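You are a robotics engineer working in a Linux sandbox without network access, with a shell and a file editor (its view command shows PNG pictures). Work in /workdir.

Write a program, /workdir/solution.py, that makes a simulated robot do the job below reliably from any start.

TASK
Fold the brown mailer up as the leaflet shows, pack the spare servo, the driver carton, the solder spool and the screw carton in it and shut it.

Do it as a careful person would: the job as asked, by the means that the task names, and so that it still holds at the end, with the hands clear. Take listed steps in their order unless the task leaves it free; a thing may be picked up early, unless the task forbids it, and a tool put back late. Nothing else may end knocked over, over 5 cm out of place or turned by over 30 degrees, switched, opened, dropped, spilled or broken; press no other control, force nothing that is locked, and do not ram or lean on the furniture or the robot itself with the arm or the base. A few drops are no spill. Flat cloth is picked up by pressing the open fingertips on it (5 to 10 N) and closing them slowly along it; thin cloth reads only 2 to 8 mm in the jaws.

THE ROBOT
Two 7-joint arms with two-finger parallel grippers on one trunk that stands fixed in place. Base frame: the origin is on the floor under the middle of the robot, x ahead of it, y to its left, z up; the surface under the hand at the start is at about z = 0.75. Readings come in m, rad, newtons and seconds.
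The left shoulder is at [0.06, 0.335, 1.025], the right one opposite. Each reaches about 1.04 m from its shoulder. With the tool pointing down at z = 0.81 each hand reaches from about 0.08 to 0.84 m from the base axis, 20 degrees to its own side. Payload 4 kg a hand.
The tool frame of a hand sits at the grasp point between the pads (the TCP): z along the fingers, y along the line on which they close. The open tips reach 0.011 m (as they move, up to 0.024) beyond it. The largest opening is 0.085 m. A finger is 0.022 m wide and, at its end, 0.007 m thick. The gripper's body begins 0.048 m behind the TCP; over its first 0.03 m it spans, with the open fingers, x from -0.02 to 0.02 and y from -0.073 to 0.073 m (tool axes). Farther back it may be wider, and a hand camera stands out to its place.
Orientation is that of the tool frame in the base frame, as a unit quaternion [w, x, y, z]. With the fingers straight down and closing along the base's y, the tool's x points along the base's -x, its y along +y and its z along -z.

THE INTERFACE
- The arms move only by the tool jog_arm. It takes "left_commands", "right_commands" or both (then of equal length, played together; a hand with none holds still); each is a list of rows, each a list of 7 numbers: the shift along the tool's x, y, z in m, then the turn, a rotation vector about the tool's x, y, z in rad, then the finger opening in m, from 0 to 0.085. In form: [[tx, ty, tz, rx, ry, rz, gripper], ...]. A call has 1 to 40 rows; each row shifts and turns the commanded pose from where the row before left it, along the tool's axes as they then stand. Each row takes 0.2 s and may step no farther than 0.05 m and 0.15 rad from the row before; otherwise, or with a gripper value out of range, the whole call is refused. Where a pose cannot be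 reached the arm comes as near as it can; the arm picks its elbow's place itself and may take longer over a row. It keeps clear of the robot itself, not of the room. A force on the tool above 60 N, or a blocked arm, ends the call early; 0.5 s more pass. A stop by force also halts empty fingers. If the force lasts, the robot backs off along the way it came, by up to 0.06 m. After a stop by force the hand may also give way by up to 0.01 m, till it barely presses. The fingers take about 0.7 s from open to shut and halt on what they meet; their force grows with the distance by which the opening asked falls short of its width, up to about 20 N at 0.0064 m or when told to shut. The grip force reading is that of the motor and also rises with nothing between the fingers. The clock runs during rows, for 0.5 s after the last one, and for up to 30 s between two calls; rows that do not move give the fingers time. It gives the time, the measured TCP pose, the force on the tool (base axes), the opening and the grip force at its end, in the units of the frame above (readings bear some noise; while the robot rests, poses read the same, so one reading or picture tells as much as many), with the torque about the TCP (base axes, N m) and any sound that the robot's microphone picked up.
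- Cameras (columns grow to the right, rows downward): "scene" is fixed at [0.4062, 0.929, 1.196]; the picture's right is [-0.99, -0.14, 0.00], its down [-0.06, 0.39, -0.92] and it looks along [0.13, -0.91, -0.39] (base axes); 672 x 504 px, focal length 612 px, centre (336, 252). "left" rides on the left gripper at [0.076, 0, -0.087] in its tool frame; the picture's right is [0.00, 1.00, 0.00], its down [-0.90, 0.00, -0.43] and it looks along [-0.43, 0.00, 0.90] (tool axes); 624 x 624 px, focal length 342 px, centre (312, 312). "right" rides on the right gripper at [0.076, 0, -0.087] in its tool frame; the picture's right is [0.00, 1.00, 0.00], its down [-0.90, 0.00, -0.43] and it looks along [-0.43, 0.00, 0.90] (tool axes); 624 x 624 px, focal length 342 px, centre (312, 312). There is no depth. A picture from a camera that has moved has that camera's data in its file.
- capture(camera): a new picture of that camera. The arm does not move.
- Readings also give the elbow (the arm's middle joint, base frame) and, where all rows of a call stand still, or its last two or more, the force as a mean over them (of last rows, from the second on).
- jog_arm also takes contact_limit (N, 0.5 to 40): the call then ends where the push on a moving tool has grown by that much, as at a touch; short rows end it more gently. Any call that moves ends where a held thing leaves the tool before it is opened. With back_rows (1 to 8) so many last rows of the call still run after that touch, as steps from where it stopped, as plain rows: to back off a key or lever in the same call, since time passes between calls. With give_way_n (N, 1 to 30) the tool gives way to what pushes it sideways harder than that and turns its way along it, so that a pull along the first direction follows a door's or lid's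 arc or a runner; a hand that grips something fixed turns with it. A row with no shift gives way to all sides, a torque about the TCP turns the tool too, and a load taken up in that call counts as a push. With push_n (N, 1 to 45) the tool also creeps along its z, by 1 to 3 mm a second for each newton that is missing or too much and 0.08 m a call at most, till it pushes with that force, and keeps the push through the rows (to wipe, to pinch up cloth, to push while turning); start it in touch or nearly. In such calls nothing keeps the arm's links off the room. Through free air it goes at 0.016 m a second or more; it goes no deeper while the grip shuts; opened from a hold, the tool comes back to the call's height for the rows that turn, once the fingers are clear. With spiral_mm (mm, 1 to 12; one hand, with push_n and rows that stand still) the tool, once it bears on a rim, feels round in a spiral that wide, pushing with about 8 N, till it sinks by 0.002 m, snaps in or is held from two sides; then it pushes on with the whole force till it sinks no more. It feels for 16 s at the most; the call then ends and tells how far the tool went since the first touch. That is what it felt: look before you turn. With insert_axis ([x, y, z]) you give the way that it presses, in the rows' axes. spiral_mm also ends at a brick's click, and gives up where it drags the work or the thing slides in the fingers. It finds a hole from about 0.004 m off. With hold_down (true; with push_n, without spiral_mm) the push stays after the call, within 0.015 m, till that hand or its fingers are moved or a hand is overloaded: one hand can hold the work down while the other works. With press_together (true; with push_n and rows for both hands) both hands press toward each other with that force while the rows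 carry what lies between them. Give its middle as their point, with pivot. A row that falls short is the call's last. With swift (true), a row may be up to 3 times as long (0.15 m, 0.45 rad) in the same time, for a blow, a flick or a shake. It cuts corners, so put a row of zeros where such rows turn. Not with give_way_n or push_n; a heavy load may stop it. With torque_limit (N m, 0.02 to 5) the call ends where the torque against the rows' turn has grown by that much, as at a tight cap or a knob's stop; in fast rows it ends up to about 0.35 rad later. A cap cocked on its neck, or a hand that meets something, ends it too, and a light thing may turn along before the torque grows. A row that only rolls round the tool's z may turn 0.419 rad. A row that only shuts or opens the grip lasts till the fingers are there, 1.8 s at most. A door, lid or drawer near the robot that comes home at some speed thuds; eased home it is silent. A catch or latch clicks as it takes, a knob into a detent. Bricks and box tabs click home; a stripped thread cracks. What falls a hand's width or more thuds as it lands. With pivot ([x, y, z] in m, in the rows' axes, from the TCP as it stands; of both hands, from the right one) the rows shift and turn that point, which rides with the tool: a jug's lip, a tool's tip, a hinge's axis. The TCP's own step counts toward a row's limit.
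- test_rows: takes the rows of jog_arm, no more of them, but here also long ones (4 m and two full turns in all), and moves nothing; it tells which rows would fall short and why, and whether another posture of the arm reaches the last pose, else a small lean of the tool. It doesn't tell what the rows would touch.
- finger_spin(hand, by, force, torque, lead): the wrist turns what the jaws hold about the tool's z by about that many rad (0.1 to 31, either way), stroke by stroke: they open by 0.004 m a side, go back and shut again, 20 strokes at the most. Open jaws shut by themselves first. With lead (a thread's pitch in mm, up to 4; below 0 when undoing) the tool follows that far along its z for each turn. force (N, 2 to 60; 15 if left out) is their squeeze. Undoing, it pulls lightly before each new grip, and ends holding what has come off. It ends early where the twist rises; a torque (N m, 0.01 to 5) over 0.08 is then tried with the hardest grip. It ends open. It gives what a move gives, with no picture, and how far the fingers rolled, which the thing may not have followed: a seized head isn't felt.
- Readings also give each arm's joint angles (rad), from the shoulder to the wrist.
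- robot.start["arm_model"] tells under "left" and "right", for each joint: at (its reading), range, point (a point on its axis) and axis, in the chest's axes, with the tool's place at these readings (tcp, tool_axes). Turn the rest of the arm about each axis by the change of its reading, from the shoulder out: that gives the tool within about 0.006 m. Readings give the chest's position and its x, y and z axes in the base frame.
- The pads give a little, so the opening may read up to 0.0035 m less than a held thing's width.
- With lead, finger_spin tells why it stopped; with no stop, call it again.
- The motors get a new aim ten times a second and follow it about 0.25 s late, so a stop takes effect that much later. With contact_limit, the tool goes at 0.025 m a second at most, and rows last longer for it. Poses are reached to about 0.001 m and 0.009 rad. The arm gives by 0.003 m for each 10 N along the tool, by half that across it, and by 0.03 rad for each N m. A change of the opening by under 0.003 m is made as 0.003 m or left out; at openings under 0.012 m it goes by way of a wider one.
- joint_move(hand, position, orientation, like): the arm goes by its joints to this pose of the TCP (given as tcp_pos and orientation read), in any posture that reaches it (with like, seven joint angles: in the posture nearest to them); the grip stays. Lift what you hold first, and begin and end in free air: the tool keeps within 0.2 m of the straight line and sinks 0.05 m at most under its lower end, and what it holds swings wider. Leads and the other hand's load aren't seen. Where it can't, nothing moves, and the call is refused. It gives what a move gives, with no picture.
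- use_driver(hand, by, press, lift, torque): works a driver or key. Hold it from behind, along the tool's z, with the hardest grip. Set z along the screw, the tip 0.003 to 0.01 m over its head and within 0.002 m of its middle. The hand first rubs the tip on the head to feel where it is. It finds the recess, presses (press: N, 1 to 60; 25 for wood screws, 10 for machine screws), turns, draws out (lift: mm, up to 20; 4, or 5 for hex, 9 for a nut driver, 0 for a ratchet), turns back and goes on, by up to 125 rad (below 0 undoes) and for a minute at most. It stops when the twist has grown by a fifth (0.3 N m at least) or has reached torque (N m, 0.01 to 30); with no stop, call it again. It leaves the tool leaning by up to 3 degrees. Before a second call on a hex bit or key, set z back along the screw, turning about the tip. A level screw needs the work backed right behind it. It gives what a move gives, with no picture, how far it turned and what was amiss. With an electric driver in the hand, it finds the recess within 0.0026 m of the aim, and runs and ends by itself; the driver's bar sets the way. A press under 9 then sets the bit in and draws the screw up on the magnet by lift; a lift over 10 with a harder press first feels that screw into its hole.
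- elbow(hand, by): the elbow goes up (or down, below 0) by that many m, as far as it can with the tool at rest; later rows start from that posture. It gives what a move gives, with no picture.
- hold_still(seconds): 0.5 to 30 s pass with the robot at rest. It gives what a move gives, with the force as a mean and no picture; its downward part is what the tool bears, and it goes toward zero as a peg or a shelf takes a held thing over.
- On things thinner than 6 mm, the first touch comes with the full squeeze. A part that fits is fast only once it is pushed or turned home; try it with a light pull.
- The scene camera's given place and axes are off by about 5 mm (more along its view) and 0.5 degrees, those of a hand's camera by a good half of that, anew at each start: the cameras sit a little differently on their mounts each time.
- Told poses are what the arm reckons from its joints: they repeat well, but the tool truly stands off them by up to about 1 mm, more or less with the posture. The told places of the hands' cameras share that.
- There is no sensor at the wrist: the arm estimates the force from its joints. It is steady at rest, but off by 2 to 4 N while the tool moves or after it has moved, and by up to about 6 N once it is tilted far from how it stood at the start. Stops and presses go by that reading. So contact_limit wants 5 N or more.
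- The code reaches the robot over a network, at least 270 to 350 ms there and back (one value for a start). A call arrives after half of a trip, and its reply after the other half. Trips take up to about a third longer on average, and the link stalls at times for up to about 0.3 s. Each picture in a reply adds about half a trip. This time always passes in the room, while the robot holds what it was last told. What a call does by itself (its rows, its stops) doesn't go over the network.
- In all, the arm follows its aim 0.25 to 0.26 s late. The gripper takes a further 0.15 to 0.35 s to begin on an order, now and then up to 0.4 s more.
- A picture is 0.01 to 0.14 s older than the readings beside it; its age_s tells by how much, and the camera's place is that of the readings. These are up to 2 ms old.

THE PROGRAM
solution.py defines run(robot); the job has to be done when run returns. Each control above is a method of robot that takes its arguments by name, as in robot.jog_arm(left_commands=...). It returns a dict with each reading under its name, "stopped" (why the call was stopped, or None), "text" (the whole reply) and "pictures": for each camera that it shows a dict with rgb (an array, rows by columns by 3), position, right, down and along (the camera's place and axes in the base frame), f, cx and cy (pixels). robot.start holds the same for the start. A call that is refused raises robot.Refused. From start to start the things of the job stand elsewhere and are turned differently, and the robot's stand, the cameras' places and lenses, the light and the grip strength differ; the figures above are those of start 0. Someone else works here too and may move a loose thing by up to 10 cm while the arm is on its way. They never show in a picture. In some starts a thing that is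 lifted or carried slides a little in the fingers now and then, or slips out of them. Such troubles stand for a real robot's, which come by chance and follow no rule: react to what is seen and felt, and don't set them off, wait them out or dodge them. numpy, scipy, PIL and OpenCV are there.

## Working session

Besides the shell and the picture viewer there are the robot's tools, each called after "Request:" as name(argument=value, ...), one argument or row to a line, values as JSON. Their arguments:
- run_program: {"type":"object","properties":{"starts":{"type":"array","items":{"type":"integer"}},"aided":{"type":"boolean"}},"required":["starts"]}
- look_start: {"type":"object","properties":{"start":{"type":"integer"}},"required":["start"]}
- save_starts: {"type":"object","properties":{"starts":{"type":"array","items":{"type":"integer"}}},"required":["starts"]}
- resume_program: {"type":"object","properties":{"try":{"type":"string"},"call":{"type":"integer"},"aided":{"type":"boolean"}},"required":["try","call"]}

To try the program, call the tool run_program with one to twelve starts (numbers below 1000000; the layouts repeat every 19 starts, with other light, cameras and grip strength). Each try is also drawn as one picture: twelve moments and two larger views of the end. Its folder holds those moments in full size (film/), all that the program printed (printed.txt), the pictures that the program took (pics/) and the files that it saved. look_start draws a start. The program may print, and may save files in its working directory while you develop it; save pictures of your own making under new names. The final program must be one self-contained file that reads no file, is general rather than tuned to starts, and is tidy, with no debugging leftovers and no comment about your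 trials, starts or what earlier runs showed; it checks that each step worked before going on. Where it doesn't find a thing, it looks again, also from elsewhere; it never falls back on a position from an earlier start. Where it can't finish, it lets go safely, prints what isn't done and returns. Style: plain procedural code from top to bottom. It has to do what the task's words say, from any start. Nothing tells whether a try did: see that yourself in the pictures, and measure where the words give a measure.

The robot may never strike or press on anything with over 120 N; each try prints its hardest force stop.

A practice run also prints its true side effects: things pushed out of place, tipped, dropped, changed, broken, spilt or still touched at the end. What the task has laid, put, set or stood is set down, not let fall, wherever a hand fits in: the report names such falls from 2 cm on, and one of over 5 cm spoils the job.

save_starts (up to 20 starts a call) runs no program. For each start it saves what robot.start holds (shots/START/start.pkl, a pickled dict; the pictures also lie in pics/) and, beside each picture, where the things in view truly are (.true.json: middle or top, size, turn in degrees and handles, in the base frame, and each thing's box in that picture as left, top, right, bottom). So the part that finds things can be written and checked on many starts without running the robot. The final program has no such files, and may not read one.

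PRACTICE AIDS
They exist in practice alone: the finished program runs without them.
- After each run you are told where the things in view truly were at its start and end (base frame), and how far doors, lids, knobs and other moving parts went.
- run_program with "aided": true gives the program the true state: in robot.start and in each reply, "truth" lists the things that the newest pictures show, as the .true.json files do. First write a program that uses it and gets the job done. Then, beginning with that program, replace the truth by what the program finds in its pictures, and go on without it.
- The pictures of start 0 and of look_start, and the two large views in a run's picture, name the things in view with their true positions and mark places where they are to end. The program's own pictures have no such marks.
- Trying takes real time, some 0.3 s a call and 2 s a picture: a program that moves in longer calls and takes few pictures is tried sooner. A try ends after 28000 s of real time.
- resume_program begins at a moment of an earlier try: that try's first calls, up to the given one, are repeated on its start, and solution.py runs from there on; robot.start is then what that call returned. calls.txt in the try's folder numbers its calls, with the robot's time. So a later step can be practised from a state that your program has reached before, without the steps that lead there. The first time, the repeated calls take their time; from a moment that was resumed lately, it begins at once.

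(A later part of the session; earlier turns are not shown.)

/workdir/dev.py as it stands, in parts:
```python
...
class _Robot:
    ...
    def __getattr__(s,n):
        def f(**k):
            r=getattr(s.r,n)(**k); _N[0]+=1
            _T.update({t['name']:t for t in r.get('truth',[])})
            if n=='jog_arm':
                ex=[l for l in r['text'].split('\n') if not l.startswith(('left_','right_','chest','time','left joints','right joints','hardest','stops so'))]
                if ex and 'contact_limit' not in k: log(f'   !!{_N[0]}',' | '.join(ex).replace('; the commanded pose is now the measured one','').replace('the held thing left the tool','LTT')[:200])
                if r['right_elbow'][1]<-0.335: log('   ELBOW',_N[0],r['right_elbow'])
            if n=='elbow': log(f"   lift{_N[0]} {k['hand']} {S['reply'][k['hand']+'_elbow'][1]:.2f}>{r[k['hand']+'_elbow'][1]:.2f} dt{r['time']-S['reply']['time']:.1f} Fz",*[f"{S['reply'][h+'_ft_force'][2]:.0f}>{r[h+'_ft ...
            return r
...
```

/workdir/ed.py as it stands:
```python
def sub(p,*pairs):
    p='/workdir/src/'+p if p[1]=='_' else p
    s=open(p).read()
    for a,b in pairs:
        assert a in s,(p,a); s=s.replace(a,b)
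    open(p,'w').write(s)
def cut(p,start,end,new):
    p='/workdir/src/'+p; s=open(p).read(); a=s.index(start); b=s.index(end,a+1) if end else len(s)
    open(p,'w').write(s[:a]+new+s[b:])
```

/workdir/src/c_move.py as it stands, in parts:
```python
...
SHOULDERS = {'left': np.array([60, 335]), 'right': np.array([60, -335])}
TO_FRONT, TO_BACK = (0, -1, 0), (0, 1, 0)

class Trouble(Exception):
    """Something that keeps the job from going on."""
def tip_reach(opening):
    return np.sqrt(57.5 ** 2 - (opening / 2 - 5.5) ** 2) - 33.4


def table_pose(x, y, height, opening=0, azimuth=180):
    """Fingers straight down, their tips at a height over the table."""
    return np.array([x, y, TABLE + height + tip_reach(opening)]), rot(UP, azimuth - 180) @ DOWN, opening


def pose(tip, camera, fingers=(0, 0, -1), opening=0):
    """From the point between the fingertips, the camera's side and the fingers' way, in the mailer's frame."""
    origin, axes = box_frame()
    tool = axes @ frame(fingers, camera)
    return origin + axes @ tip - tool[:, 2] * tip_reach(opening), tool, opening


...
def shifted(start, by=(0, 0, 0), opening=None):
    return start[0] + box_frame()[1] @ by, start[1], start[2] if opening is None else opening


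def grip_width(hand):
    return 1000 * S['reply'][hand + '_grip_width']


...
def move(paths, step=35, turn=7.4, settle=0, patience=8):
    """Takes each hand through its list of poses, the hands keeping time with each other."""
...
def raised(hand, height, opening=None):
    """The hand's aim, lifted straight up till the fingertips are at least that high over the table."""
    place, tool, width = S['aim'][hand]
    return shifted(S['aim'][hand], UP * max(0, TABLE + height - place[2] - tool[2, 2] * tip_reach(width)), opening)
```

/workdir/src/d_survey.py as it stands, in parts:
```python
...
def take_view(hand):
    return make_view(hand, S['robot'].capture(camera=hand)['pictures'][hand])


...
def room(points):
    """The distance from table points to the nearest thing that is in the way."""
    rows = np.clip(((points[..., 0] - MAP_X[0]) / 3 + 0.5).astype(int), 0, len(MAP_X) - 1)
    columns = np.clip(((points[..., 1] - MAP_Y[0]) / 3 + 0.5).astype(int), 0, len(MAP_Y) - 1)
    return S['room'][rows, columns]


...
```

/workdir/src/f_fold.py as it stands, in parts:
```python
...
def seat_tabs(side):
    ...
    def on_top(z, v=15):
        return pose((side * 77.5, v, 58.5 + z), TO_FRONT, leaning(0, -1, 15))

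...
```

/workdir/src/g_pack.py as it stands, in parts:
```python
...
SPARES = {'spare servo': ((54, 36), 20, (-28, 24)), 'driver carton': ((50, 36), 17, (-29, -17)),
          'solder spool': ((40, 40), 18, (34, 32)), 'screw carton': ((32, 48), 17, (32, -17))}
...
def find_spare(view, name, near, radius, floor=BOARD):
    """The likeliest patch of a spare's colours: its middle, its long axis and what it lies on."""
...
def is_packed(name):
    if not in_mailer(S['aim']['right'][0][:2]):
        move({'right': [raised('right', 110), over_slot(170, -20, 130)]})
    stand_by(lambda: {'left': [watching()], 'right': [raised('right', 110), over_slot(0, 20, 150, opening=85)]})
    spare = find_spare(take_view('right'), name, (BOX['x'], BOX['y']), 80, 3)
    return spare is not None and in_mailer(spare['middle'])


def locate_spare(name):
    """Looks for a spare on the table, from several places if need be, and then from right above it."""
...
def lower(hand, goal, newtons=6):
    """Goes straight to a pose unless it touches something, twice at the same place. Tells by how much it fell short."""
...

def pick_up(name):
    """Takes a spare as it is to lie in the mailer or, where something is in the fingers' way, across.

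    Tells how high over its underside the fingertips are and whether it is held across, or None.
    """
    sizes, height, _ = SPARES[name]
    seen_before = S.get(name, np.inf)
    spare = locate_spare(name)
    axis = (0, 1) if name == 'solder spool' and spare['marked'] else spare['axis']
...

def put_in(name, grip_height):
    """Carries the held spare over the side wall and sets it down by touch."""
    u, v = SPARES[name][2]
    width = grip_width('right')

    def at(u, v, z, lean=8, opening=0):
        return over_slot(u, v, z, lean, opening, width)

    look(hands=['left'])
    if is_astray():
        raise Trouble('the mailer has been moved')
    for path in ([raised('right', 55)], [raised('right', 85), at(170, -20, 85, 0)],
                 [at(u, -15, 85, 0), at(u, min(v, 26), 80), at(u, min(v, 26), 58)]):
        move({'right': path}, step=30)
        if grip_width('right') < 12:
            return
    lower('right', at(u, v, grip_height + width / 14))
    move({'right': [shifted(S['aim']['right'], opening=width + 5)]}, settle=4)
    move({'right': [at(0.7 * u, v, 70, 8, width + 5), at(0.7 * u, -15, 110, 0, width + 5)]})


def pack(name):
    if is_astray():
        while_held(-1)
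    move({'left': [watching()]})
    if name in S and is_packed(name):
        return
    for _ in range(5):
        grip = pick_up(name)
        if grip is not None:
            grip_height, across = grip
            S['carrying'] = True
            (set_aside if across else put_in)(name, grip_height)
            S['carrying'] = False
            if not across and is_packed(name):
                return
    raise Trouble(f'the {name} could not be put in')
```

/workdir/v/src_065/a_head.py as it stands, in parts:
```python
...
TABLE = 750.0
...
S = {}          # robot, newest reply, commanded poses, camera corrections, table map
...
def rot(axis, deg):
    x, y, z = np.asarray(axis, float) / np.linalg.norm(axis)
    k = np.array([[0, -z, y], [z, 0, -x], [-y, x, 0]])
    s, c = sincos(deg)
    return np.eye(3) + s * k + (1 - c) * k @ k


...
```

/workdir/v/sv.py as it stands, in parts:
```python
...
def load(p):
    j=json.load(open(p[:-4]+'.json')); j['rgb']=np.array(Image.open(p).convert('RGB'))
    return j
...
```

View /workdir/runs/073_start32/film.png

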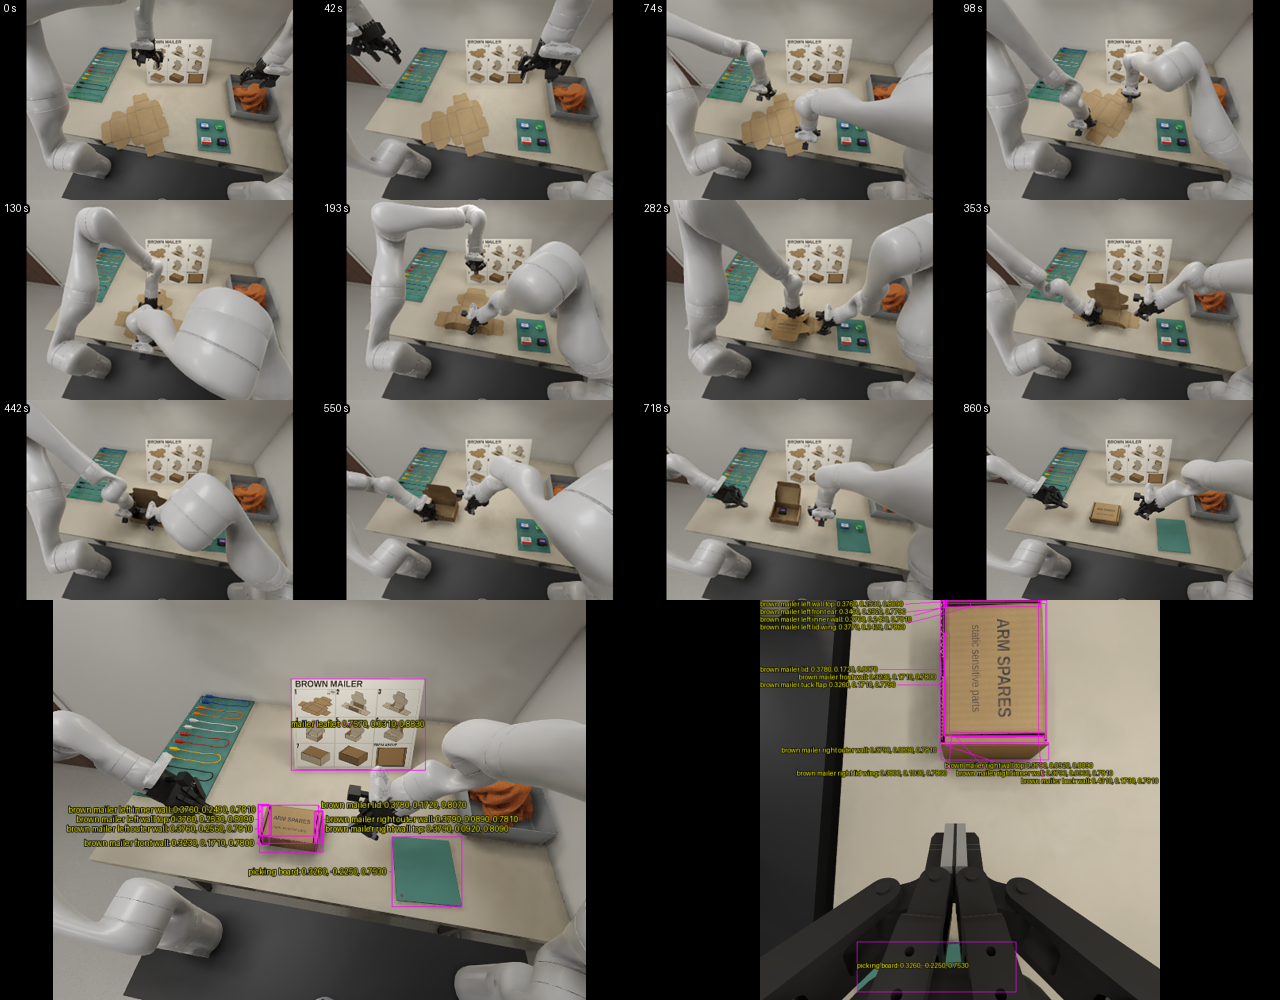

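```bash
cd /workdir; cp -r src v/src_073; cat > e.py <<'E'
from ed import *
cut('g_pack.py','def pick_up(name):','def put_in(name','''def upright_enough(point, azimuth):
    """The tool's axes over a table point, nodded just so far that the wrist does not come too near its shoulder."""
    for nod in (0, 6, -6, 12, -12, 18, -18, 24, -24):
        tool = table_pose(0, 0, 0, 0, azimuth)[1] @ rot((0, 1, 0), nod)
        if np.linalg.norm(np.r_[point - SHOULDERS['right'], TABLE + 10 - SHOULDER_HEIGHT] - 330 * tool[:, 2]) > 252:
            return tool
    return None


def pick_up(name):
    """Takes a spare as it is to lie in the mailer or, where there is no room for that, in some other way.

    Tells how high over its underside the fingertips are and whether it has to be taken anew, or None.
    """
    sizes, height, _ = SPARES[name]
    seen_before = S.get(name, np.inf)
    spare = locate_spare(name)
    axis = (0, 1) if name == 'solder spool' and spare['marked'] else spare['axis']

    def at(z, opening=None):
        place = np.r_[spare['middle'], TABLE + spare['floor'] + z] - tool[:, 2] * tip_reach(width)
        return place, tool, width + 14 if opening is None else opening

    for across, width in enumerate(sizes):
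        azimuth = (np.degrees(np.arctan2(axis[1], axis[0])) + 70 + 90 * (across + (sizes[0] < sizes[1]))) % 180 + 20
        tool = upright_enough(spare['middle'], azimuth)
        if tool is None:
            continue
        move({'right': [at(110), at(height + 22)]}, settle=1)
        if np.linalg.norm(spare['middle'] - seen_before) > 4:
            again = find_spare(take_view('right'), name, spare['middle'], 60, spare['floor'])
            if again is None or np.linalg.norm(again['middle'] - spare['middle']) > 9:
                return None
        short = lower('right', at(8))
        if short < 4:
            move({'right': [at(8 + short, 0)]}, settle=5)
            if grip_width('right') > 12:
                return 8 + short, across or tool[2, 2] > -0.99
            move({'right': [at(8 + short)] * 4 + [at(60)]})
            return None
        move({'right': [at(60)]})
    raise Trouble(f'the fingers find no room beside the {name}')


def set_aside(name, grip_height):
    """Sets the held spare down on the nearest bare part of the table, to be taken again from there."""
    spots = np.stack(np.meshgrid(np.arange(S['edge'] + 80, 560, 10), np.arange(-320, 1, 10)), -1).reshape(-1, 2)
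    spots = spots[np.linalg.norm(spots - SHOULDERS['right'], axis=1) > 280]
    S[name] = spots[np.argmin(np.linalg.norm(spots - S[name], axis=1) - 20 * np.minimum(room(spots), 50))]
    width, tool = grip_width('right'), S['aim']['right'][1]

    def at(z, opening=0):
        return np.r_[S[name], TABLE + z] - tool[:, 2] * tip_reach(width), tool, opening

    move({'right': [raised('right', 60), at(60), at(40)]}, step=30)
    lower('right', at(grip_height - 1))
    move({'right': [shifted(S['aim']['right'], opening=width + 12)] * 5 + [at(60, width + 12)]})


''')
sub('g_pack.py',('grip_height, across = grip','grip_height, anew = grip'),('(set_aside if across else put_in)','(set_aside if anew else put_in)'),('if not across and is_packed(name)','if not anew and is_packed(name)'))
sub('c_move.py',("TO_FRONT, TO_BACK =","SHOULDER_HEIGHT = 1025\nTO_FRONT, TO_BACK ="))
sub('f_fold.py',("pose((side * 77.5, v, 58.5 + z)","pose((side * 79, v, 58.5 + z)"))
E
python3 e.py; cat ed.py; sed -n '/^def upright_enough/,/^def put_in/p' src/g_pack.py | tail -8; python3 - <<'E'
import pickle,glob
for f in sorted(glob.glob('shots/*/start.pkl'))[:19]:
    s=pickle.load(open(f,'rb')); print([ (k,v) for k,v in s.items() if k.startswith('chest') and 'pos' in k], end=' ')
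E
sed -i "s/'left joints','right joints','hardest','stops so'/'left joints','right joints','hardest','stops so','head pan'/" dev.py; python3 mk.py
```

```text
def sub(p,*pairs):
    p='/workdir/src/'+p if p[1]=='_' else p
    s=open(p).read()
    for a,b in pairs:
        assert a in s,(p,a); s=s.replace(a,b)
    open(p,'w').write(s)
def cut(p,start,end,new):
    p='/workdir/src/'+p; s=open(p).read(); a=s.index(start); b=s.index(end,a+1) if end else len(s)
    open(p,'w').write(s[:a]+new+s[b:])
        return np.r_[S[name], TABLE + z] - tool[:, 2] * tip_reach(width), tool, opening

    move({'right': [raised('right', 60), at(60), at(40)]}, step=30)
    lower('right', at(grip_height - 1))
    move({'right': [shifted(S['aim']['right'], opening=width + 12)] * 5 + [at(60, width + 12)]})


def put_in(name, grip_height):
[('chest position', [-0.0, 0.0001, 1.0248])] [('chest position', [0.0001, 0.0, 1.0248])] [('chest position', [-0.0, 0.0001, 1.0248])] [('chest position', [-0.0, -0.0, 1.0249])] [('chest position', [-0.0001, -0.0001, 1.0248])] [('chest position', [-0.0001, 0.0001, 1.0247])] [('chest position', [0.0001, -0.0, 1.0248])] [('chest position', [-0.0001, -0.0001, 1.0247])] [('chest position', [0.0, 0.0002, 1.0247])] [('chest position', [0.0, 0.0, 1.0248])] [('chest position', [-0.0001, -0.0001, 1.025])] [('chest position', [-0.0002, 0.0, 1.0248])] [('chest position', [0.0002, 0.0, 1.025])] [('chest position', [-0.0, -0.0001, 1.0249])] [('chest position', [0.0, -0.0001, 1.0248])] [('chest position', [-0.0001, 0.0, 1.0247])] [('chest position', [0.0001, 0.0, 1.0248])] [('chest position', [0.0, 0.0002, 1.0248])] [('chest position', [0.0, -0.0001, 1.0247])] 
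```

Request:
run_program(
  starts=[29,51,36,37,38,39,40,41,42,44],
  aided=true,
)

```text
start 29: the program ran to its end; ended at 890 s after 389 calls; force stops 0; side effects: none; picture: runs/074_start29/film.png
truly, at the start (base frame, m): brown mailer middle [0.33, 0.033, 0.751], turned -115.0 degrees; spare servo middle [0.267, -0.248, 0.766], turned 23.0 degrees; brown mailer inside top [0.333, 0.031, 0.753], turned -115.0 degrees; driver carton middle [0.344, -0.215, 0.764], turned 23.0 degrees; solder spool middle [0.302, -0.331, 0.765], turned 23.0 degrees; screw carton middle [0.379, -0.298, 0.764], turned 23.0 degrees; orange t-shirt middle [0.615, -0.514, 0.789], its own corners (two of the hem, then the upper outer ends) [[0.62, -0.433, 0.756], [0.638, -0.509, 0.755], [0.517, -0.53, 0.755], [0.688, -0.453, 0.757]], the middle of its top edge [0.562, -0.606, 0.756], 17% lying open; shirt tub middle [0.605, -0.505, 0.79], turned 180.0 degrees; mailer leaflet middle [0.748, 0.024, 0.883], turned -88.0 degrees; brown mailer left lid wing middle [0.519, 0.046, 0.751], turned to 0.0 degrees (shut 90.0, open 0.0); brown mailer left back ear middle [0.448, 0.091, 0.751], turned to 0.0 degrees (shut 90.0, open 0.0); brown mailer lid middle [0.479, -0.038, 0.751], turned to -0.0 degrees (shut 90.0, open 0.0); brown mailer tuck flap middle [0.549, -0.071, 0.751], turned to -0.0 degrees (shut 90.0, open 0.0); brown mailer back wall middle [0.405, -0.003, 0.751], turned to -0.0 degrees (shut 90.0, open 0.0); brown mailer left outer wall middle [0.378, 0.134, 0.751], turned to -0.0 degrees (shut 90.0, open 0.0); brown mailer left wall top middle [0.392, 0.164, 0.751], turned to 0.0 degrees (shut 90.0, open 0.0)
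truly, at the end (base frame, m): brown mailer middle [0.379, 0.167, 0.751], turned -89.0 degrees; brown mailer right wall top middle [0.38, 0.087, 0.809], turned to 93.3 degrees (shut 90.0, open 0.0); brown mailer left wall top middle [0.379, 0.247, 0.809], turned to 92.1 degrees (shut 90.0, open 0.0); brown mailer right outer wall middle [0.38, 0.084, 0.781], turned to 89.5 degrees (shut 90.0, open 0.0); brown mailer left front ear middle [0.348, 0.247, 0.779], turned to 89.5 degrees (shut 90.0, open 0.0); brown mailer right inner wall middle [0.38, 0.091, 0.781], turned to 86.0 degrees (shut 90.0, open 0.0); brown mailer right lid wing middle [0.381, 0.098, 0.786], turned to 97.7 degrees (shut 90.0, open 0.0); brown mailer left outer wall middle [0.379, 0.251, 0.781], turned to 89.5 degrees (shut 90.0, open 0.0); brown mailer left inner wall middle [0.379, 0.243, 0.781], turned to 87.2 degrees (shut 90.0, open 0.0); brown mailer left lid wing middle [0.379, 0.236, 0.786], turned to 98.4 degrees (shut 90.0, open 0.0); brown mailer lid middle [0.38, 0.167, 0.807], turned to 91.3 degrees (shut 90.0, open 0.0); brown mailer front wall middle [0.325, 0.167, 0.78], turned to 89.2 degrees (shut 90.0, open 0.0); brown mailer tuck flap middle [0.328, 0.167, 0.779], turned to 88.2 degrees (shut 90.0, open 0.0); brown mailer back wall middle [0.433, 0.168, 0.781], turned to 91.2 degrees (shut 90.0, open 0.0); picking board middle [0.323, -0.273, 0.753], turned 23.0 degrees; mailer leaflet middle [0.748, 0.024, 0.883], turned -88.0 degrees
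truly, parts that move: brown mailer left lid wing turns from 90 (shut) to 0 (open) degrees: 0 at the start, 0 to 172 on the way, 98.4 at the end; brown mailer left back ear turns from 90 (shut) to 0 (open) degrees: 0 at the start, -52.8 to 148.7 on the way, 89.5 at the end; brown mailer lid turns from 90 (shut) to 0 (open) degrees: -0 at the start, -41.7 to 91.3 on the way, 91.3 at the end; brown mailer tuck flap turns from 90 (shut) to 0 (open) degrees: -0 at the start, -31.7 to 114.7 on the way, 88.2 at the end; brown mailer back wall turns from 90 (shut) to 0 (open) degrees: -0 at the start, -0 to 154.5 on the way, 91.2 at the end; brown mailer left outer wall turns from 90 (shut) to 0 (open) degrees: -0 at the start, -0 to 90.5 on the way, 89.5 at the end; brown mailer left wall top turns from 90 (shut) to 0 (open) degrees: 0 at the start, 0 to 99.1 on the way, 92.1 at the end; brown mailer right back ear turns from 90 (shut) to 0 (open) degrees: 0 at the start, -52.8 to 149.1 on the way, 89.8 at the end

start 51: the program ran to its end; ended at 863 s after 377 calls; force stops 0; side effects: none; picture: runs/074_start51/film.png
truly, at the start (base frame, m): brown mailer middle [0.35, 0.163, 0.751], turned 28.0 degrees; spare servo middle [0.285, -0.27, 0.766], turned 95.0 degrees; brown mailer inside top [0.348, 0.167, 0.753], turned 28.0 degrees; driver carton middle [0.278, -0.187, 0.764], turned 95.0 degrees; solder spool middle [0.374, -0.263, 0.765], turned 95.0 degrees; screw carton middle [0.368, -0.179, 0.764], turned 95.0 degrees; orange t-shirt middle [0.615, -0.464, 0.789], its own corners (two of the hem, then the upper outer ends) [[0.62, -0.383, 0.756], [0.638, -0.459, 0.755], [0.517, -0.48, 0.755], [0.688, -0.403, 0.757]], the middle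 of its top edge [0.563, -0.556, 0.756], 17% lying open; shirt tub middle [0.605, -0.455, 0.79], turned -180.0 degrees; brown mailer right front ear middle [0.479, 0.139, 0.751], turned to -0.0 degrees (shut 90.0, open 0.0); brown mailer front wall middle [0.388, 0.09, 0.751], turned to 0.0 degrees (shut 90.0, open 0.0); brown mailer right outer wall middle [0.449, 0.216, 0.751], turned to -0.0 degrees (shut 90.0, open 0.0); brown mailer right wall top middle [0.478, 0.231, 0.751], turned to 0.0 degrees (shut 90.0, open 0.0); brown mailer right inner wall middle [0.506, 0.246, 0.751], turned to 0.0 degrees (shut 90.0, open 0.0); brown mailer left front ear middle [0.296, 0.043, 0.751], turned to -0.0 degrees (shut 90.0, open 0.0); brown mailer right back ear middle [0.403, 0.284, 0.751], turned to 0.0 degrees (shut 90.0, open 0.0); brown mailer back wall middle [0.311, 0.237, 0.751], turned to -0.0 degrees (shut 90.0, open 0.0)
truly, at the end (base frame, m): brown mailer right wall top middle [0.382, 0.091, 0.809], turned to 92.4 degrees (shut 90.0, open 0.0); brown mailer left wall top middle [0.378, 0.252, 0.809], turned to 92.4 degrees (shut 90.0, open 0.0); brown mailer right outer wall middle [0.382, 0.088, 0.781], turned to 89.5 degrees (shut 90.0, open 0.0); brown mailer left outer wall middle [0.378, 0.255, 0.781], turned to 89.5 degrees (shut 90.0, open 0.0); brown mailer right inner wall middle [0.382, 0.095, 0.781], turned to 86.9 degrees (shut 90.0, open 0.0); brown mailer right lid wing middle [0.382, 0.102, 0.786], turned to 97.6 degrees (shut 90.0, open 0.0); brown mailer left inner wall middle [0.378, 0.248, 0.781], turned to 86.9 degrees (shut 90.0, open 0.0); brown mailer left lid wing middle [0.379, 0.241, 0.786], turned to 98.1 degrees (shut 90.0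, open 0.0); brown mailer lid middle [0.38, 0.171, 0.807], turned to 91.3 degrees (shut 90.0, open 0.0); brown mailer front wall middle [0.326, 0.17, 0.78], turned to 89.2 degrees (shut 90.0, open 0.0); brown mailer tuck flap middle [0.329, 0.17, 0.779], turned to 88.2 degrees (shut 90.0, open 0.0); brown mailer back wall middle [0.433, 0.173, 0.781], turned to 91.2 degrees (shut 90.0, open 0.0); picking board middle [0.326, -0.225, 0.753], turned 95.0 degrees; mailer leaflet middle [0.757, 0.031, 0.883], turned -80.0 degrees
truly, parts that move: brown mailer right front ear turns from 90 (shut) to 0 (open) degrees: -0 at the start, -20.4 to 151.3 on the way, 89.5 at the end; brown mailer front wall turns from 90 (shut) to 0 (open) degrees: 0 at the start, 0 to 143.6 on the way, 89.2 at the end; brown mailer right outer wall turns from 90 (shut) to 0 (open) degrees: -0 at the start, -0.3 to 90.5 on the way, 89.5 at the end; brown mailer right wall top turns from 90 (shut) to 0 (open) degrees: 0 at the start, -0.7 to 99.2 on the way, 92.4 at the end; brown mailer right inner wall turns from 90 (shut) to 0 (open) degrees: 0 at the start, 0 to 107.7 on the way, 86.9 at the end; brown mailer left front ear turns from 90 (shut) to 0 (open) degrees: -0 at the start, -20.4 to 152.4 on the way, 89.5 at the end; brown mailer right back ear turns from 90 (shut) to 0 (open) degrees: 0 at the start, -53.4 to 148.7 on the way, 89.5 at the end; brown mailer back wall turns from 90 (shut) to 0 (open) degrees: -0 at the start, -0 to 154.7 on the way, 91.2 at the end

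start 36: the program ran to its end; ended at 847 s after 374 calls; force stops 0; side effects: none; picture: runs/074_start36/film.png
truly, at the start (base frame, m): brown mailer middle [0.358, 0.183, 0.751], turned -124.0 degrees; spare servo middle [0.447, -0.089, 0.766], turned -5.0 degrees; brown mailer inside top [0.362, 0.181, 0.753], turned -124.0 degrees; driver carton middle [0.531, -0.097, 0.764], turned -5.0 degrees; solder spool middle [0.439, -0.179, 0.765], turned -5.0 degrees; screw carton middle [0.522, -0.186, 0.764], turned -5.0 degrees; picking board middle [0.485, -0.138, 0.753], turned -5.0 degrees; brown mailer left back ear middle [0.484, 0.222, 0.751], turned to 0.0 degrees (shut 90.0, open 0.0); brown mailer left lid wing middle [0.547, 0.167, 0.751], turned to 0.0 degrees (shut 90.0, open 0.0); brown mailer back wall middle [0.427, 0.136, 0.751], turned to -0.0 degrees (shut 90.0, open 0.0); brown mailer lid middle [0.494, 0.09, 0.751], turned to -0.0 degrees (shut 90.0, open 0.0); brown mailer left outer wall middle [0.422, 0.276, 0.751], turned to -0.0 degrees (shut 90.0, open 0.0); brown mailer left wall top middle [0.44, 0.303, 0.751], turned to 0.0 degrees (shut 90.0, open 0.0); brown mailer left inner wall middle [0.458, 0.329, 0.751], turned to 0.0 degrees (shut 90.0, open 0.0); brown mailer tuck flap middle [0.558, 0.046, 0.751], turned to -0.0 degrees (shut 90.0, open 0.0); orange t-shirt middle [0.665, -0.414, 0.789], its own corners (two of the hem, then the upper outer ends) [[0.67, -0.333, 0.756], [0.688, -0.409, 0.755], [0.567, -0.43, 0.755], [0.738, -0.353, 0.757]], the middle of its top edge [0.613, -0.506, 0.756], 17% lying open
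truly, at the end (base frame, m): brown mailer right wall top middle [0.377, 0.091, 0.81], turned to 88.3 degrees (shut 90.0, open 0.0); brown mailer left wall top middle [0.377, 0.251, 0.809], turned to 92.3 degrees (shut 90.0, open 0.0); brown mailer left front ear middle [0.346, 0.251, 0.779], turned to 89.5 degrees (shut 90.0, open 0.0); brown mailer right outer wall middle [0.377, 0.088, 0.781], turned to 89.5 degrees (shut 90.0, open 0.0); brown mailer left outer wall middle [0.377, 0.255, 0.781], turned to 89.5 degrees (shut 90.0, open 0.0); brown mailer right inner wall middle [0.377, 0.095, 0.781], turned to 91.0 degrees (shut 90.0, open 0.0); brown mailer right lid wing middle [0.378, 0.102, 0.786], turned to 98.1 degrees (shut 90.0, open 0.0); brown mailer left inner wall middle [0.377, 0.247, 0.781], turned to 87.0 degrees (shut 90.0, open 0.0); brown mailer left lid wing middle [0.377, 0.24, 0.786], turned to 98.3 degrees (shut 90.0, open 0.0); brown mailer lid middle [0.377, 0.171, 0.807], turned to 91.4 degrees (shut 90.0, open 0.0); brown mailer front wall middle [0.322, 0.171, 0.78], turned to 89.3 degrees (shut 90.0, open 0.0); brown mailer tuck flap middle [0.325, 0.171, 0.779], turned to 88.1 degrees (shut 90.0, open 0.0); brown mailer back wall middle [0.43, 0.171, 0.781], turned to 91.1 degrees (shut 90.0, open 0.0); picking board middle [0.485, -0.138, 0.753], turned -5.0 degrees
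truly, parts that move: brown mailer left back ear turns from 90 (shut) to 0 (open) degrees: 0 at the start, -52.8 to 149 on the way, 89.5 at the end; brown mailer left lid wing turns from 90 (shut) to 0 (open) degrees: 0 at the start, 0 to 172 on the way, 98.3 at the end; brown mailer back wall turns from 90 (shut) to 0 (open) degrees: -0 at the start, -0 to 154.5 on the way, 91.1 at the end; brown mailer lid turns from 90 (shut) to 0 (open) degrees: -0 at the start, -41.3 to 91.4 on the way, 91.4 at the end; brown mailer left outer wall turns from 90 (shut) to 0 (open) degrees: -0 at the start, -0 to 90.5 on the way, 89.5 at the end; brown mailer left wall top turns from 90 (shut) to 0 (open) degrees: 0 at the start, 0 to 99.1 on the way, 92.3 at the end; brown mailer left inner wall turns from 90 (shut) to 0 (open) degrees: 0 at the start, 0 to 108.7 on the way, 87 at the end; brown mailer tuck flap turns from 90 (shut) to 0 (open) degrees: -0 at the start, -32.3 to 115.7 on the way, 88.1 at the end

start 37: the program ran to its end; ended at 801 s after 362 calls; force stops 0; side effects: none; picture: runs/074_start37/film.png
truly, at the start (base frame, m): brown mailer middle [0.33, 0.222, 0.751], turned -76.0 degrees; spare servo middle [0.458, -0.118, 0.766], turned -95.0 degrees; brown mailer inside top [0.334, 0.223, 0.753], turned -76.0 degrees; driver carton middle [0.451, -0.202, 0.764], turned -95.0 degrees; solder spool middle [0.369, -0.11, 0.765], turned -95.0 degrees; screw carton middle [0.361, -0.194, 0.764], turned -95.0 degrees; brown mailer right lid wing middle [0.513, 0.171, 0.751], turned to 0.0 degrees (shut 90.0, open 0.0); brown mailer lid middle [0.49, 0.261, 0.751], turned to -0.0 degrees (shut 90.0, open 0.0); picking board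 middle [0.41, -0.156, 0.753], turned -95.0 degrees; brown mailer right back ear middle [0.434, 0.141, 0.751], turned to 0.0 degrees (shut 90.0, open 0.0); brown mailer tuck flap middle [0.566, 0.28, 0.751], turned to -0.0 degrees (shut 90.0, open 0.0); brown mailer back wall middle [0.411, 0.242, 0.751], turned to -0.0 degrees (shut 90.0, open 0.0); mailer leaflet middle [0.753, 0.199, 0.883], turned -72.0 degrees; brown mailer left lid wing middle [0.469, 0.352, 0.751], turned to 0.0 degrees (shut 90.0, open 0.0); orange t-shirt middle [0.615, -0.414, 0.789], its own corners (two of the hem, then the upper outer ends) [[0.62, -0.333, 0.756], [0.638, -0.409, 0.755], [0.517, -0.43, 0.755], [0.688, -0.353, 0.757]], the middle of its top edge [0.563, -0.506, 0.756], 17% lying open; shirt tub middle [0.605, -0.405, 0.79], turned -180.0 degrees
truly, at the end (base frame, m): brown mailer middle [0.375, 0.172, 0.751], turned -89.0 degrees; brown mailer right wall top middle [0.377, 0.091, 0.81], turned to 90.1 degrees (shut 90.0, open 0.0); brown mailer left wall top middle [0.373, 0.252, 0.809], turned to 92.3 degrees (shut 90.0, open 0.0); brown mailer right outer wall middle [0.377, 0.088, 0.781], turned to 89.5 degrees (shut 90.0, open 0.0); brown mailer left front ear middle [0.343, 0.251, 0.779], turned to 89.5 degrees (shut 90.0, open 0.0); brown mailer left outer wall middle [0.373, 0.255, 0.781], turned to 89.5 degrees (shut 90.0, open 0.0); brown mailer right inner wall middle [0.377, 0.095, 0.781], turned to 89.2 degrees (shut 90.0, open 0.0); brown mailer right lid wing middle [0.378, 0.103, 0.786], turned to 97.8 degrees (shut 90.0, open 0.0); brown mailer left inner wall middle [0.373, 0.248, 0.781], turned to 87.0 degrees (shut 90.0, open 0.0); brown mailer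 left lid wing middle [0.374, 0.241, 0.786], turned to 98.2 degrees (shut 90.0, open 0.0); brown mailer lid middle [0.376, 0.172, 0.807], turned to 91.4 degrees (shut 90.0, open 0.0); brown mailer front wall middle [0.321, 0.17, 0.78], turned to 89.3 degrees (shut 90.0, open 0.0); brown mailer tuck flap middle [0.324, 0.17, 0.779], turned to 88.1 degrees (shut 90.0, open 0.0); picking board middle [0.41, -0.156, 0.753], turned -95.0 degrees; brown mailer back wall middle [0.429, 0.173, 0.781], turned to 91.1 degrees (shut 90.0, open 0.0)
truly, parts that move: brown mailer right lid wing turns from 90 (shut) to 0 (open) degrees: 0 at the start, 0 to 172 on the way, 97.8 at the end; brown mailer lid turns from 90 (shut) to 0 (open) degrees: -0 at the start, -41.9 to 91.4 on the way, 91.4 at the end; brown mailer right back ear turns from 90 (shut) to 0 (open) degrees: 0 at the start, -54.5 to 148 on the way, 89.5 at the end; brown mailer tuck flap turns from 90 (shut) to 0 (open) degrees: -0 at the start, -32.5 to 113.6 on the way, 88.1 at the end; brown mailer back wall turns from 90 (shut) to 0 (open) degrees: -0 at the start, -0 to 155 on the way, 91.1 at the end; brown mailer left lid wing turns from 90 (shut) to 0 (open) degrees: 0 at the start, 0 to 172 on the way, 98.2 at the end; brown mailer right inner wall turns from 90 (shut) to 0 (open) degrees: 0 at the start, 0 to 107.8 on the way, 89.2 at the end; brown mailer right wall top turns from 90 (shut) to 0 (open) degrees: 0 at the start, -0.5 to 99.3 on the way, 90.1 at the end

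start 38: the program ran to its end; ended at 834 s after 374 calls; force stops 0; side effects: none; picture: runs/074_start38/film.png
truly, at the start (base frame, m): brown mailer middle [0.459, 0.173, 0.751], turned 61.0 degrees; spare servo middle [0.61, -0.079, 0.766], turned -132.0 degrees; brown mailer inside top [0.456, 0.175, 0.753], turned 61.0 degrees; driver carton middle [0.554, -0.142, 0.764], turned -132.0 degrees; solder spool middle [0.542, -0.019, 0.765], turned -132.0 degrees; screw carton middle [0.486, -0.082, 0.764], turned -132.0 degrees; brown mailer right outer wall middle [0.513, 0.272, 0.751], turned to -0.0 degrees (shut 90.0, open 0.0); brown mailer right wall top middle [0.529, 0.3, 0.751], turned to 0.0 degrees (shut 90.0, open 0.0); brown mailer right back ear middle [0.438, 0.303, 0.751], turned to 0.0 degrees (shut 90.0, open 0.0); brown mailer right front ear middle [0.581, 0.224, 0.751], turned to -0.0 degrees (shut 90.0, open 0.0); brown mailer back wall middle [0.386, 0.213, 0.751], turned to -0.0 degrees (shut 90.0, open 0.0); brown mailer right inner wall middle [0.544, 0.328, 0.751], turned to 0.0 degrees (shut 90.0, open 0.0); brown mailer front wall middle [0.532, 0.133, 0.751], turned to 0.0 degrees (shut 90.0, open 0.0); brown mailer right lid wing middle [0.36, 0.334, 0.751], turned to 0.0 degrees (shut 90.0, open 0.0); brown mailer lid middle [0.315, 0.252, 0.751], turned to -0.0 degrees (shut 90.0, open 0.0); brown mailer left outer wall middle [0.405, 0.074, 0.751], turned to -0.0 degrees (shut 90.0, open 0.0)
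truly, at the end (base frame, m): brown mailer right wall top middle [0.379, 0.09, 0.809], turned to 92.4 degrees (shut 90.0, open 0.0); brown mailer left wall top middle [0.378, 0.251, 0.809], turned to 92.7 degrees (shut 90.0, open 0.0); brown mailer right front ear middle [0.349, 0.09, 0.779], turned to 89.5 degrees (shut 90.0, open 0.0); brown mailer right outer wall middle [0.38, 0.087, 0.781], turned to 89.5 degrees (shut 90.0, open 0.0); brown mailer left front ear middle [0.347, 0.25, 0.779], turned to 89.5 degrees (shut 90.0, open 0.0); brown mailer left outer wall middle [0.378, 0.254, 0.781], turned to 89.5 degrees (shut 90.0, open 0.0); brown mailer right inner wall middle [0.379, 0.094, 0.781], turned to 86.9 degrees (shut 90.0, open 0.0); brown mailer right lid wing middle [0.38, 0.101, 0.786], turned to 97.8 degrees (shut 90.0, open 0.0); brown mailer left inner wall middle [0.378, 0.247, 0.781], turned to 86.6 degrees (shut 90.0, open 0.0); brown mailer left lid wing middle [0.379, 0.239, 0.786], turned to 98.0 degrees (shut 90.0, open 0.0); brown mailer lid middle [0.379, 0.17, 0.807], turned to 91.5 degrees (shut 90.0, open 0.0); brown mailer front wall middle [0.324, 0.17, 0.78], turned to 89.3 degrees (shut 90.0, open 0.0); brown mailer tuck flap middle [0.327, 0.17, 0.779], turned to 88.1 degrees (shut 90.0, open 0.0); brown mailer back wall middle [0.432, 0.171, 0.781], turned to 91.1 degrees (shut 90.0, open 0.0); picking board middle [0.548, -0.081, 0.753], turned -132.0 degrees
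truly, parts that move: brown mailer right outer wall turns from 90 (shut) to 0 (open) degrees: -0 at the start, -0 to 90.5 on the way, 89.5 at the end; brown mailer right wall top turns from 90 (shut) to 0 (open) degrees: 0 at the start, -0.6 to 99.5 on the way, 92.4 at the end; brown mailer right back ear turns from 90 (shut) to 0 (open) degrees: 0 at the start, -45.2 to 147.4 on the way, 89.5 at the end; brown mailer right front ear turns from 90 (shut) to 0 (open) degrees: -0 at the start, -24.1 to 152.1 on the way, 89.5 at the end; brown mailer back wall turns from 90 (shut) to 0 (open) degrees: -0 at the start, -0 to 152.4 on the way, 91.1 at the end; brown mailer right inner wall turns from 90 (shut) to 0 (open) degrees: 0 at the start, 0 to 109.9 on the way, 86.9 at the end; brown mailer front wall turns from 90 (shut) to 0 (open) degrees: 0 at the start, 0 to 145 on the way, 89.3 at the end; brown mailer right lid wing turns from 90 (shut) to 0 (open) degrees: 0 at the start, 0 to 172 on the way, 97.8 at the end

start 39: the program ran to its end; ended at 837 s after 369 calls; force stops 0; side effects: none; picture: runs/074_start39/film.png
truly, at the start (base frame, m): brown mailer middle [0.367, 0.246, 0.751], turned -114.0 degrees; spare servo middle [0.368, -0.221, 0.766], turned 168.0 degrees; brown mailer inside top [0.371, 0.245, 0.753], turned -114.0 degrees; driver carton middle [0.286, -0.205, 0.764], turned 168.0 degrees; solder spool middle [0.386, -0.133, 0.765], turned 168.0 degrees; screw carton middle [0.304, -0.116, 0.764], turned 168.0 degrees; orange t-shirt middle [0.615, -0.364, 0.789], its own corners (two of the hem, then the upper outer ends) [[0.62, -0.283, 0.756], [0.638, -0.359, 0.755], [0.517, -0.38, 0.755], [0.688, -0.303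, 0.757]], the middle of its top edge [0.563, -0.456, 0.756], 17% lying open; shirt tub middle [0.605, -0.355, 0.79], turned -180.0 degrees; picking board middle [0.336, -0.169, 0.753], turned 168.0 degrees; brown mailer right back ear middle [0.399, 0.118, 0.751], turned to 0.0 degrees (shut 90.0, open 0.0); brown mailer back wall middle [0.443, 0.212, 0.751], turned to -0.0 degrees (shut 90.0, open 0.0); brown mailer right lid wing middle [0.479, 0.093, 0.751], turned to 0.0 degrees (shut 90.0, open 0.0); brown mailer lid middle [0.517, 0.178, 0.751], turned to -0.0 degrees (shut 90.0, open 0.0); brown mailer right outer wall middle [0.321, 0.144, 0.751], turned to -0.0 degrees (shut 90.0, open 0.0); brown mailer right wall top middle [0.307, 0.114, 0.751], turned to 0.0 degrees (shut 90.0, open 0.0); brown mailer tuck flap middle [0.588, 0.146, 0.751], turned to -0.0 degrees (shut 90.0, open 0.0)
truly, at the end (base frame, m): brown mailer right wall top middle [0.382, 0.092, 0.809], turned to 92.4 degrees (shut 90.0, open 0.0); brown mailer left wall top middle [0.379, 0.252, 0.809], turned to 92.6 degrees (shut 90.0, open 0.0); brown mailer left front ear middle [0.348, 0.251, 0.779], turned to 89.5 degrees (shut 90.0, open 0.0); brown mailer right outer wall middle [0.382, 0.088, 0.781], turned to 89.5 degrees (shut 90.0, open 0.0); brown mailer left outer wall middle [0.379, 0.255, 0.781], turned to 89.5 degrees (shut 90.0, open 0.0); brown mailer right inner wall middle [0.382, 0.095, 0.781], turned to 86.9 degrees (shut 90.0, open 0.0); brown mailer right lid wing middle [0.382, 0.103, 0.786], turned to 97.9 degrees (shut 90.0, open 0.0); brown mailer left inner wall middle [0.379, 0.248, 0.781], turned to 86.7 degrees (shut 90.0, open 0.0); brown mailer left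 lid wing middle [0.38, 0.241, 0.786], turned to 98.2 degrees (shut 90.0, open 0.0); brown mailer lid middle [0.381, 0.172, 0.807], turned to 91.3 degrees (shut 90.0, open 0.0); brown mailer front wall middle [0.326, 0.171, 0.78], turned to 89.2 degrees (shut 90.0, open 0.0); brown mailer tuck flap middle [0.329, 0.171, 0.779], turned to 88.2 degrees (shut 90.0, open 0.0); picking board middle [0.336, -0.169, 0.753], turned 168.0 degrees; brown mailer back wall middle [0.434, 0.173, 0.781], turned to 91.2 degrees (shut 90.0, open 0.0); mailer leaflet middle [0.751, 0.224, 0.883], turned -99.0 degrees
truly, parts that move: brown mailer right back ear turns from 90 (shut) to 0 (open) degrees: 0 at the start, -53.7 to 149.9 on the way, 90 at the end; brown mailer back wall turns from 90 (shut) to 0 (open) degrees: -0 at the start, -0 to 154.7 on the way, 91.2 at the end; brown mailer right lid wing turns from 90 (shut) to 0 (open) degrees: 0 at the start, 0 to 172 on the way, 97.9 at the end; brown mailer lid turns from 90 (shut) to 0 (open) degrees: -0 at the start, -41.4 to 91.3 on the way, 91.3 at the end; brown mailer right outer wall turns from 90 (shut) to 0 (open) degrees: -0 at the start, -0.9 to 90.5 on the way, 89.5 at the end; brown mailer right wall top turns from 90 (shut) to 0 (open) degrees: 0 at the start, -0.6 to 99.3 on the way, 92.4 at the end; brown mailer tuck flap turns from 90 (shut) to 0 (open) degrees: -0 at the start, -31.9 to 113.4 on the way, 88.2 at the end; brown mailer right inner wall turns from 90 (shut) to 0 (open) degrees: 0 at the start, 0 to 108.4 on the way, 86.9 at the end

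start 40: the program ran to its end; ended at 903 s after 405 calls; force stops 0; side effects: none; picture: runs/074_start40/film.png
truly, at the start (base frame, m): brown mailer middle [0.436, 0.207, 0.751], turned -159.0 degrees; spare servo middle [0.308, -0.164, 0.766], turned 70.0 degrees; brown mailer inside top [0.437, 0.203, 0.753], turned -159.0 degrees; driver carton middle [0.337, -0.085, 0.764], turned 70.0 degrees; solder spool middle [0.393, -0.195, 0.765], turned 70.0 degrees; screw carton middle [0.422, -0.116, 0.764], turned 70.0 degrees; brown mailer left wall top middle [0.571, 0.259, 0.751], turned to 0.0 degrees (shut 90.0, open 0.0); brown mailer left inner wall middle [0.601, 0.27, 0.751], turned to 0.0 degrees (shut 90.0, open 0.0); brown mailer left outer wall middle [0.541, 0.247, 0.751], turned to -0.0 degrees (shut 90.0, open 0.0); brown mailer left front ear middle [0.504, 0.32, 0.751], turned to -0.0 degrees (shut 90.0, open 0.0); brown mailer left back ear middle [0.562, 0.168, 0.751], turned to 0.0 degrees (shut 90.0, open 0.0); picking board middle [0.365, -0.14, 0.753], turned 70.0 degrees; brown mailer front wall middle [0.407, 0.284, 0.751], turned to 0.0 degrees (shut 90.0, open 0.0); brown mailer tuck flap middle [0.523, -0.019, 0.751], turned to -0.0 degrees (shut 90.0, open 0.0); mailer leaflet middle [0.8, 0.215, 0.883], turned -84.0 degrees; orange t-shirt middle [0.665, -0.364, 0.789], its own corners (two of the hem, then the upper outer ends) [[0.67, -0.283, 0.756], [0.688, -0.359, 0.755], [0.567, -0.38, 0.755], [0.738, -0.303, 0.757]], the middle of its top edge [0.613, -0.456, 0.756], 17% lying open
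truly, at the end (base frame, m): brown mailer right wall top middle [0.379, 0.09, 0.809], turned to 93.4 degrees (shut 90.0, open 0.0); brown mailer left wall top middle [0.377, 0.251, 0.809], turned to 92.4 degrees (shut 90.0, open 0.0); brown mailer right outer wall middle [0.379, 0.087, 0.781], turned to 89.5 degrees (shut 90.0, open 0.0); brown mailer left front ear middle [0.346, 0.25, 0.779], turned to 89.5 degrees (shut 90.0, open 0.0); brown mailer left outer wall middle [0.377, 0.254, 0.781], turned to 89.5 degrees (shut 90.0, open 0.0); brown mailer right inner wall middle [0.379, 0.094, 0.781], turned to 85.9 degrees (shut 90.0, open 0.0); brown mailer right lid wing middle [0.38, 0.102, 0.786], turned to 98.4 degrees (shut 90.0, open 0.0); brown mailer left inner wall middle [0.377, 0.247, 0.781], turned to 86.9 degrees (shut 90.0, open 0.0); brown mailer left lid wing middle [0.378, 0.239, 0.786], turned to 98.2 degrees (shut 90.0, open 0.0); picking board middle [0.365, -0.14, 0.753], turned 70.0 degrees; brown mailer lid middle [0.378, 0.17, 0.807], turned to 91.3 degrees (shut 90.0, open 0.0); brown mailer front wall middle [0.324, 0.17, 0.78], turned to 89.2 degrees (shut 90.0, open 0.0); brown mailer tuck flap middle [0.327, 0.17, 0.779], turned to 88.2 degrees (shut 90.0, open 0.0); brown mailer back wall middle [0.431, 0.171, 0.781], turned to 91.2 degrees (shut 90.0, open 0.0)
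truly, parts that move: brown mailer left wall top turns from 90 (shut) to 0 (open) degrees: 0 at the start, 0 to 99.3 on the way, 92.4 at the end; brown mailer left inner wall turns from 90 (shut) to 0 (open) degrees: 0 at the start, 0 to 109.7 on the way, 86.9 at the end; brown mailer left outer wall turns from 90 (shut) to 0 (open) degrees: -0 at the start, -0 to 90.4 on the way, 89.5 at the end; brown mailer left front ear turns from 90 (shut) to 0 (open) degrees: -0 at the start, -26.6 to 153.6 on the way, 89.5 at the end; brown mailer left back ear turns from 90 (shut) to 0 (open) degrees: 0 at the start, -53.7 to 148.2 on the way, 89.5 at the end; brown mailer front wall turns from 90 (shut) to 0 (open) degrees: 0 at the start, 0 to 145.9 on the way, 89.2 at the end; brown mailer tuck flap turns from 90 (shut) to 0 (open) degrees: -0 at the start, -32.2 to 115.8 on the way, 88.2 at the end; brown mailer right lid wing turns from 90 (shut) to 0 (open) degrees: 0 at the start, 0 to 172 on the way, 98.4 at the end

start 41: the program ran to its end; ended at 853 s after 366 calls; force stops 0; side effects: none; picture: runs/074_start41/film.png
truly, at the start (base frame, m): brown mailer middle [0.432, 0.143, 0.751], turned -132.0 degrees; spare servo middle [0.328, -0.287, 0.766], turned 86.0 degrees; brown mailer inside top [0.435, 0.14, 0.753], turned -132.0 degrees; driver carton middle [0.334, -0.204, 0.764], turned 86.0 degrees; solder spool middle [0.418, -0.293, 0.765], turned 86.0 degrees; screw carton middle [0.423, -0.21, 0.764], turned 86.0 degrees; brown mailer back wall middle [0.495, 0.087, 0.751], turned to -0.0 degrees (shut 90.0, open 0.0); brown mailer right back ear middle [0.425, 0.011, 0.751], turned to 0.0 degrees (shut 90.0, open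 0.0); brown mailer right outer wall middle [0.358, 0.059, 0.751], turned to -0.0 degrees (shut 90.0, open 0.0); brown mailer lid middle [0.555, 0.033, 0.751], turned to -0.0 degrees (shut 90.0, open 0.0); brown mailer right lid wing middle [0.494, -0.037, 0.751], turned to 0.0 degrees (shut 90.0, open 0.0); orange t-shirt middle [0.665, -0.514, 0.789], its own corners (two of the hem, then the upper outer ends) [[0.67, -0.433, 0.756], [0.688, -0.509, 0.755], [0.567, -0.53, 0.755], [0.738, -0.453, 0.757]], the middle of its top edge [0.613, -0.606, 0.756], 17% lying open; brown mailer right wall top middle [0.336, 0.034, 0.751], turned to 0.0 degrees (shut 90.0, open 0.0); picking board middle [0.376, -0.249, 0.753], turned 86.0 degrees; shirt tub middle [0.655, -0.505, 0.79], turned -180.0 degrees; brown mailer left back ear middle [0.562, 0.166, 0.751], turned to 0.0 degrees (shut 90.0, open 0.0)
truly, at the end (base frame, m): brown mailer right wall top middle [0.382, 0.09, 0.81], turned to 88.9 degrees (shut 90.0, open 0.0); brown mailer left wall top middle [0.378, 0.251, 0.809], turned to 92.2 degrees (shut 90.0, open 0.0); brown mailer right front ear middle [0.351, 0.09, 0.779], turned to 89.5 degrees (shut 90.0, open 0.0); brown mailer right outer wall middle [0.382, 0.087, 0.781], turned to 89.5 degrees (shut 90.0, open 0.0); brown mailer left front ear middle [0.347, 0.25, 0.779], turned to 89.5 degrees (shut 90.0, open 0.0); brown mailer left outer wall middle [0.378, 0.254, 0.781], turned to 89.5 degrees (shut 90.0, open 0.0); brown mailer right inner wall middle [0.382, 0.094, 0.781], turned to 90.3 degrees (shut 90.0, open 0.0); brown mailer right lid wing middle [0.382, 0.101, 0.786], turned to 96.4 degrees (shut 90.0, open 0.0); brown mailer left inner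 wall middle [0.378, 0.247, 0.781], turned to 87.1 degrees (shut 90.0, open 0.0); brown mailer left lid wing middle [0.379, 0.24, 0.786], turned to 97.4 degrees (shut 90.0, open 0.0); brown mailer lid middle [0.38, 0.171, 0.807], turned to 91.4 degrees (shut 90.0, open 0.0); brown mailer front wall middle [0.326, 0.169, 0.78], turned to 89.3 degrees (shut 90.0, open 0.0); brown mailer tuck flap middle [0.329, 0.17, 0.779], turned to 88.1 degrees (shut 90.0, open 0.0); brown mailer back wall middle [0.433, 0.172, 0.781], turned to 91.1 degrees (shut 90.0, open 0.0); picking board middle [0.376, -0.249, 0.753], turned 86.0 degrees
truly, parts that move: brown mailer back wall turns from 90 (shut) to 0 (open) degrees: -0 at the start, -0 to 154.1 on the way, 91.1 at the end; brown mailer right back ear turns from 90 (shut) to 0 (open) degrees: 0 at the start, -51.5 to 148.2 on the way, 89.8 at the end; brown mailer right outer wall turns from 90 (shut) to 0 (open) degrees: -0 at the start, -0.2 to 90.5 on the way, 89.5 at the end; brown mailer lid turns from 90 (shut) to 0 (open) degrees: -0 at the start, -41.8 to 91.4 on the way, 91.4 at the end; brown mailer right lid wing turns from 90 (shut) to 0 (open) degrees: 0 at the start, 0 to 172 on the way, 96.4 at the end; brown mailer right wall top turns from 90 (shut) to 0 (open) degrees: 0 at the start, -0.6 to 99.2 on the way, 88.9 at the end; brown mailer left back ear turns from 90 (shut) to 0 (open) degrees: 0 at the start, -51.5 to 147.7 on the way, 89.5 at the end; brown mailer right inner wall turns from 90 (shut) to 0 (open) degrees: 0 at the start, 0 to 109.7 on the way, 90.3 at the end

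start 42: the program ran to its end; ended at 837 s after 379 calls; force stops 0; side effects: none; picture: runs/074_start42/film.png
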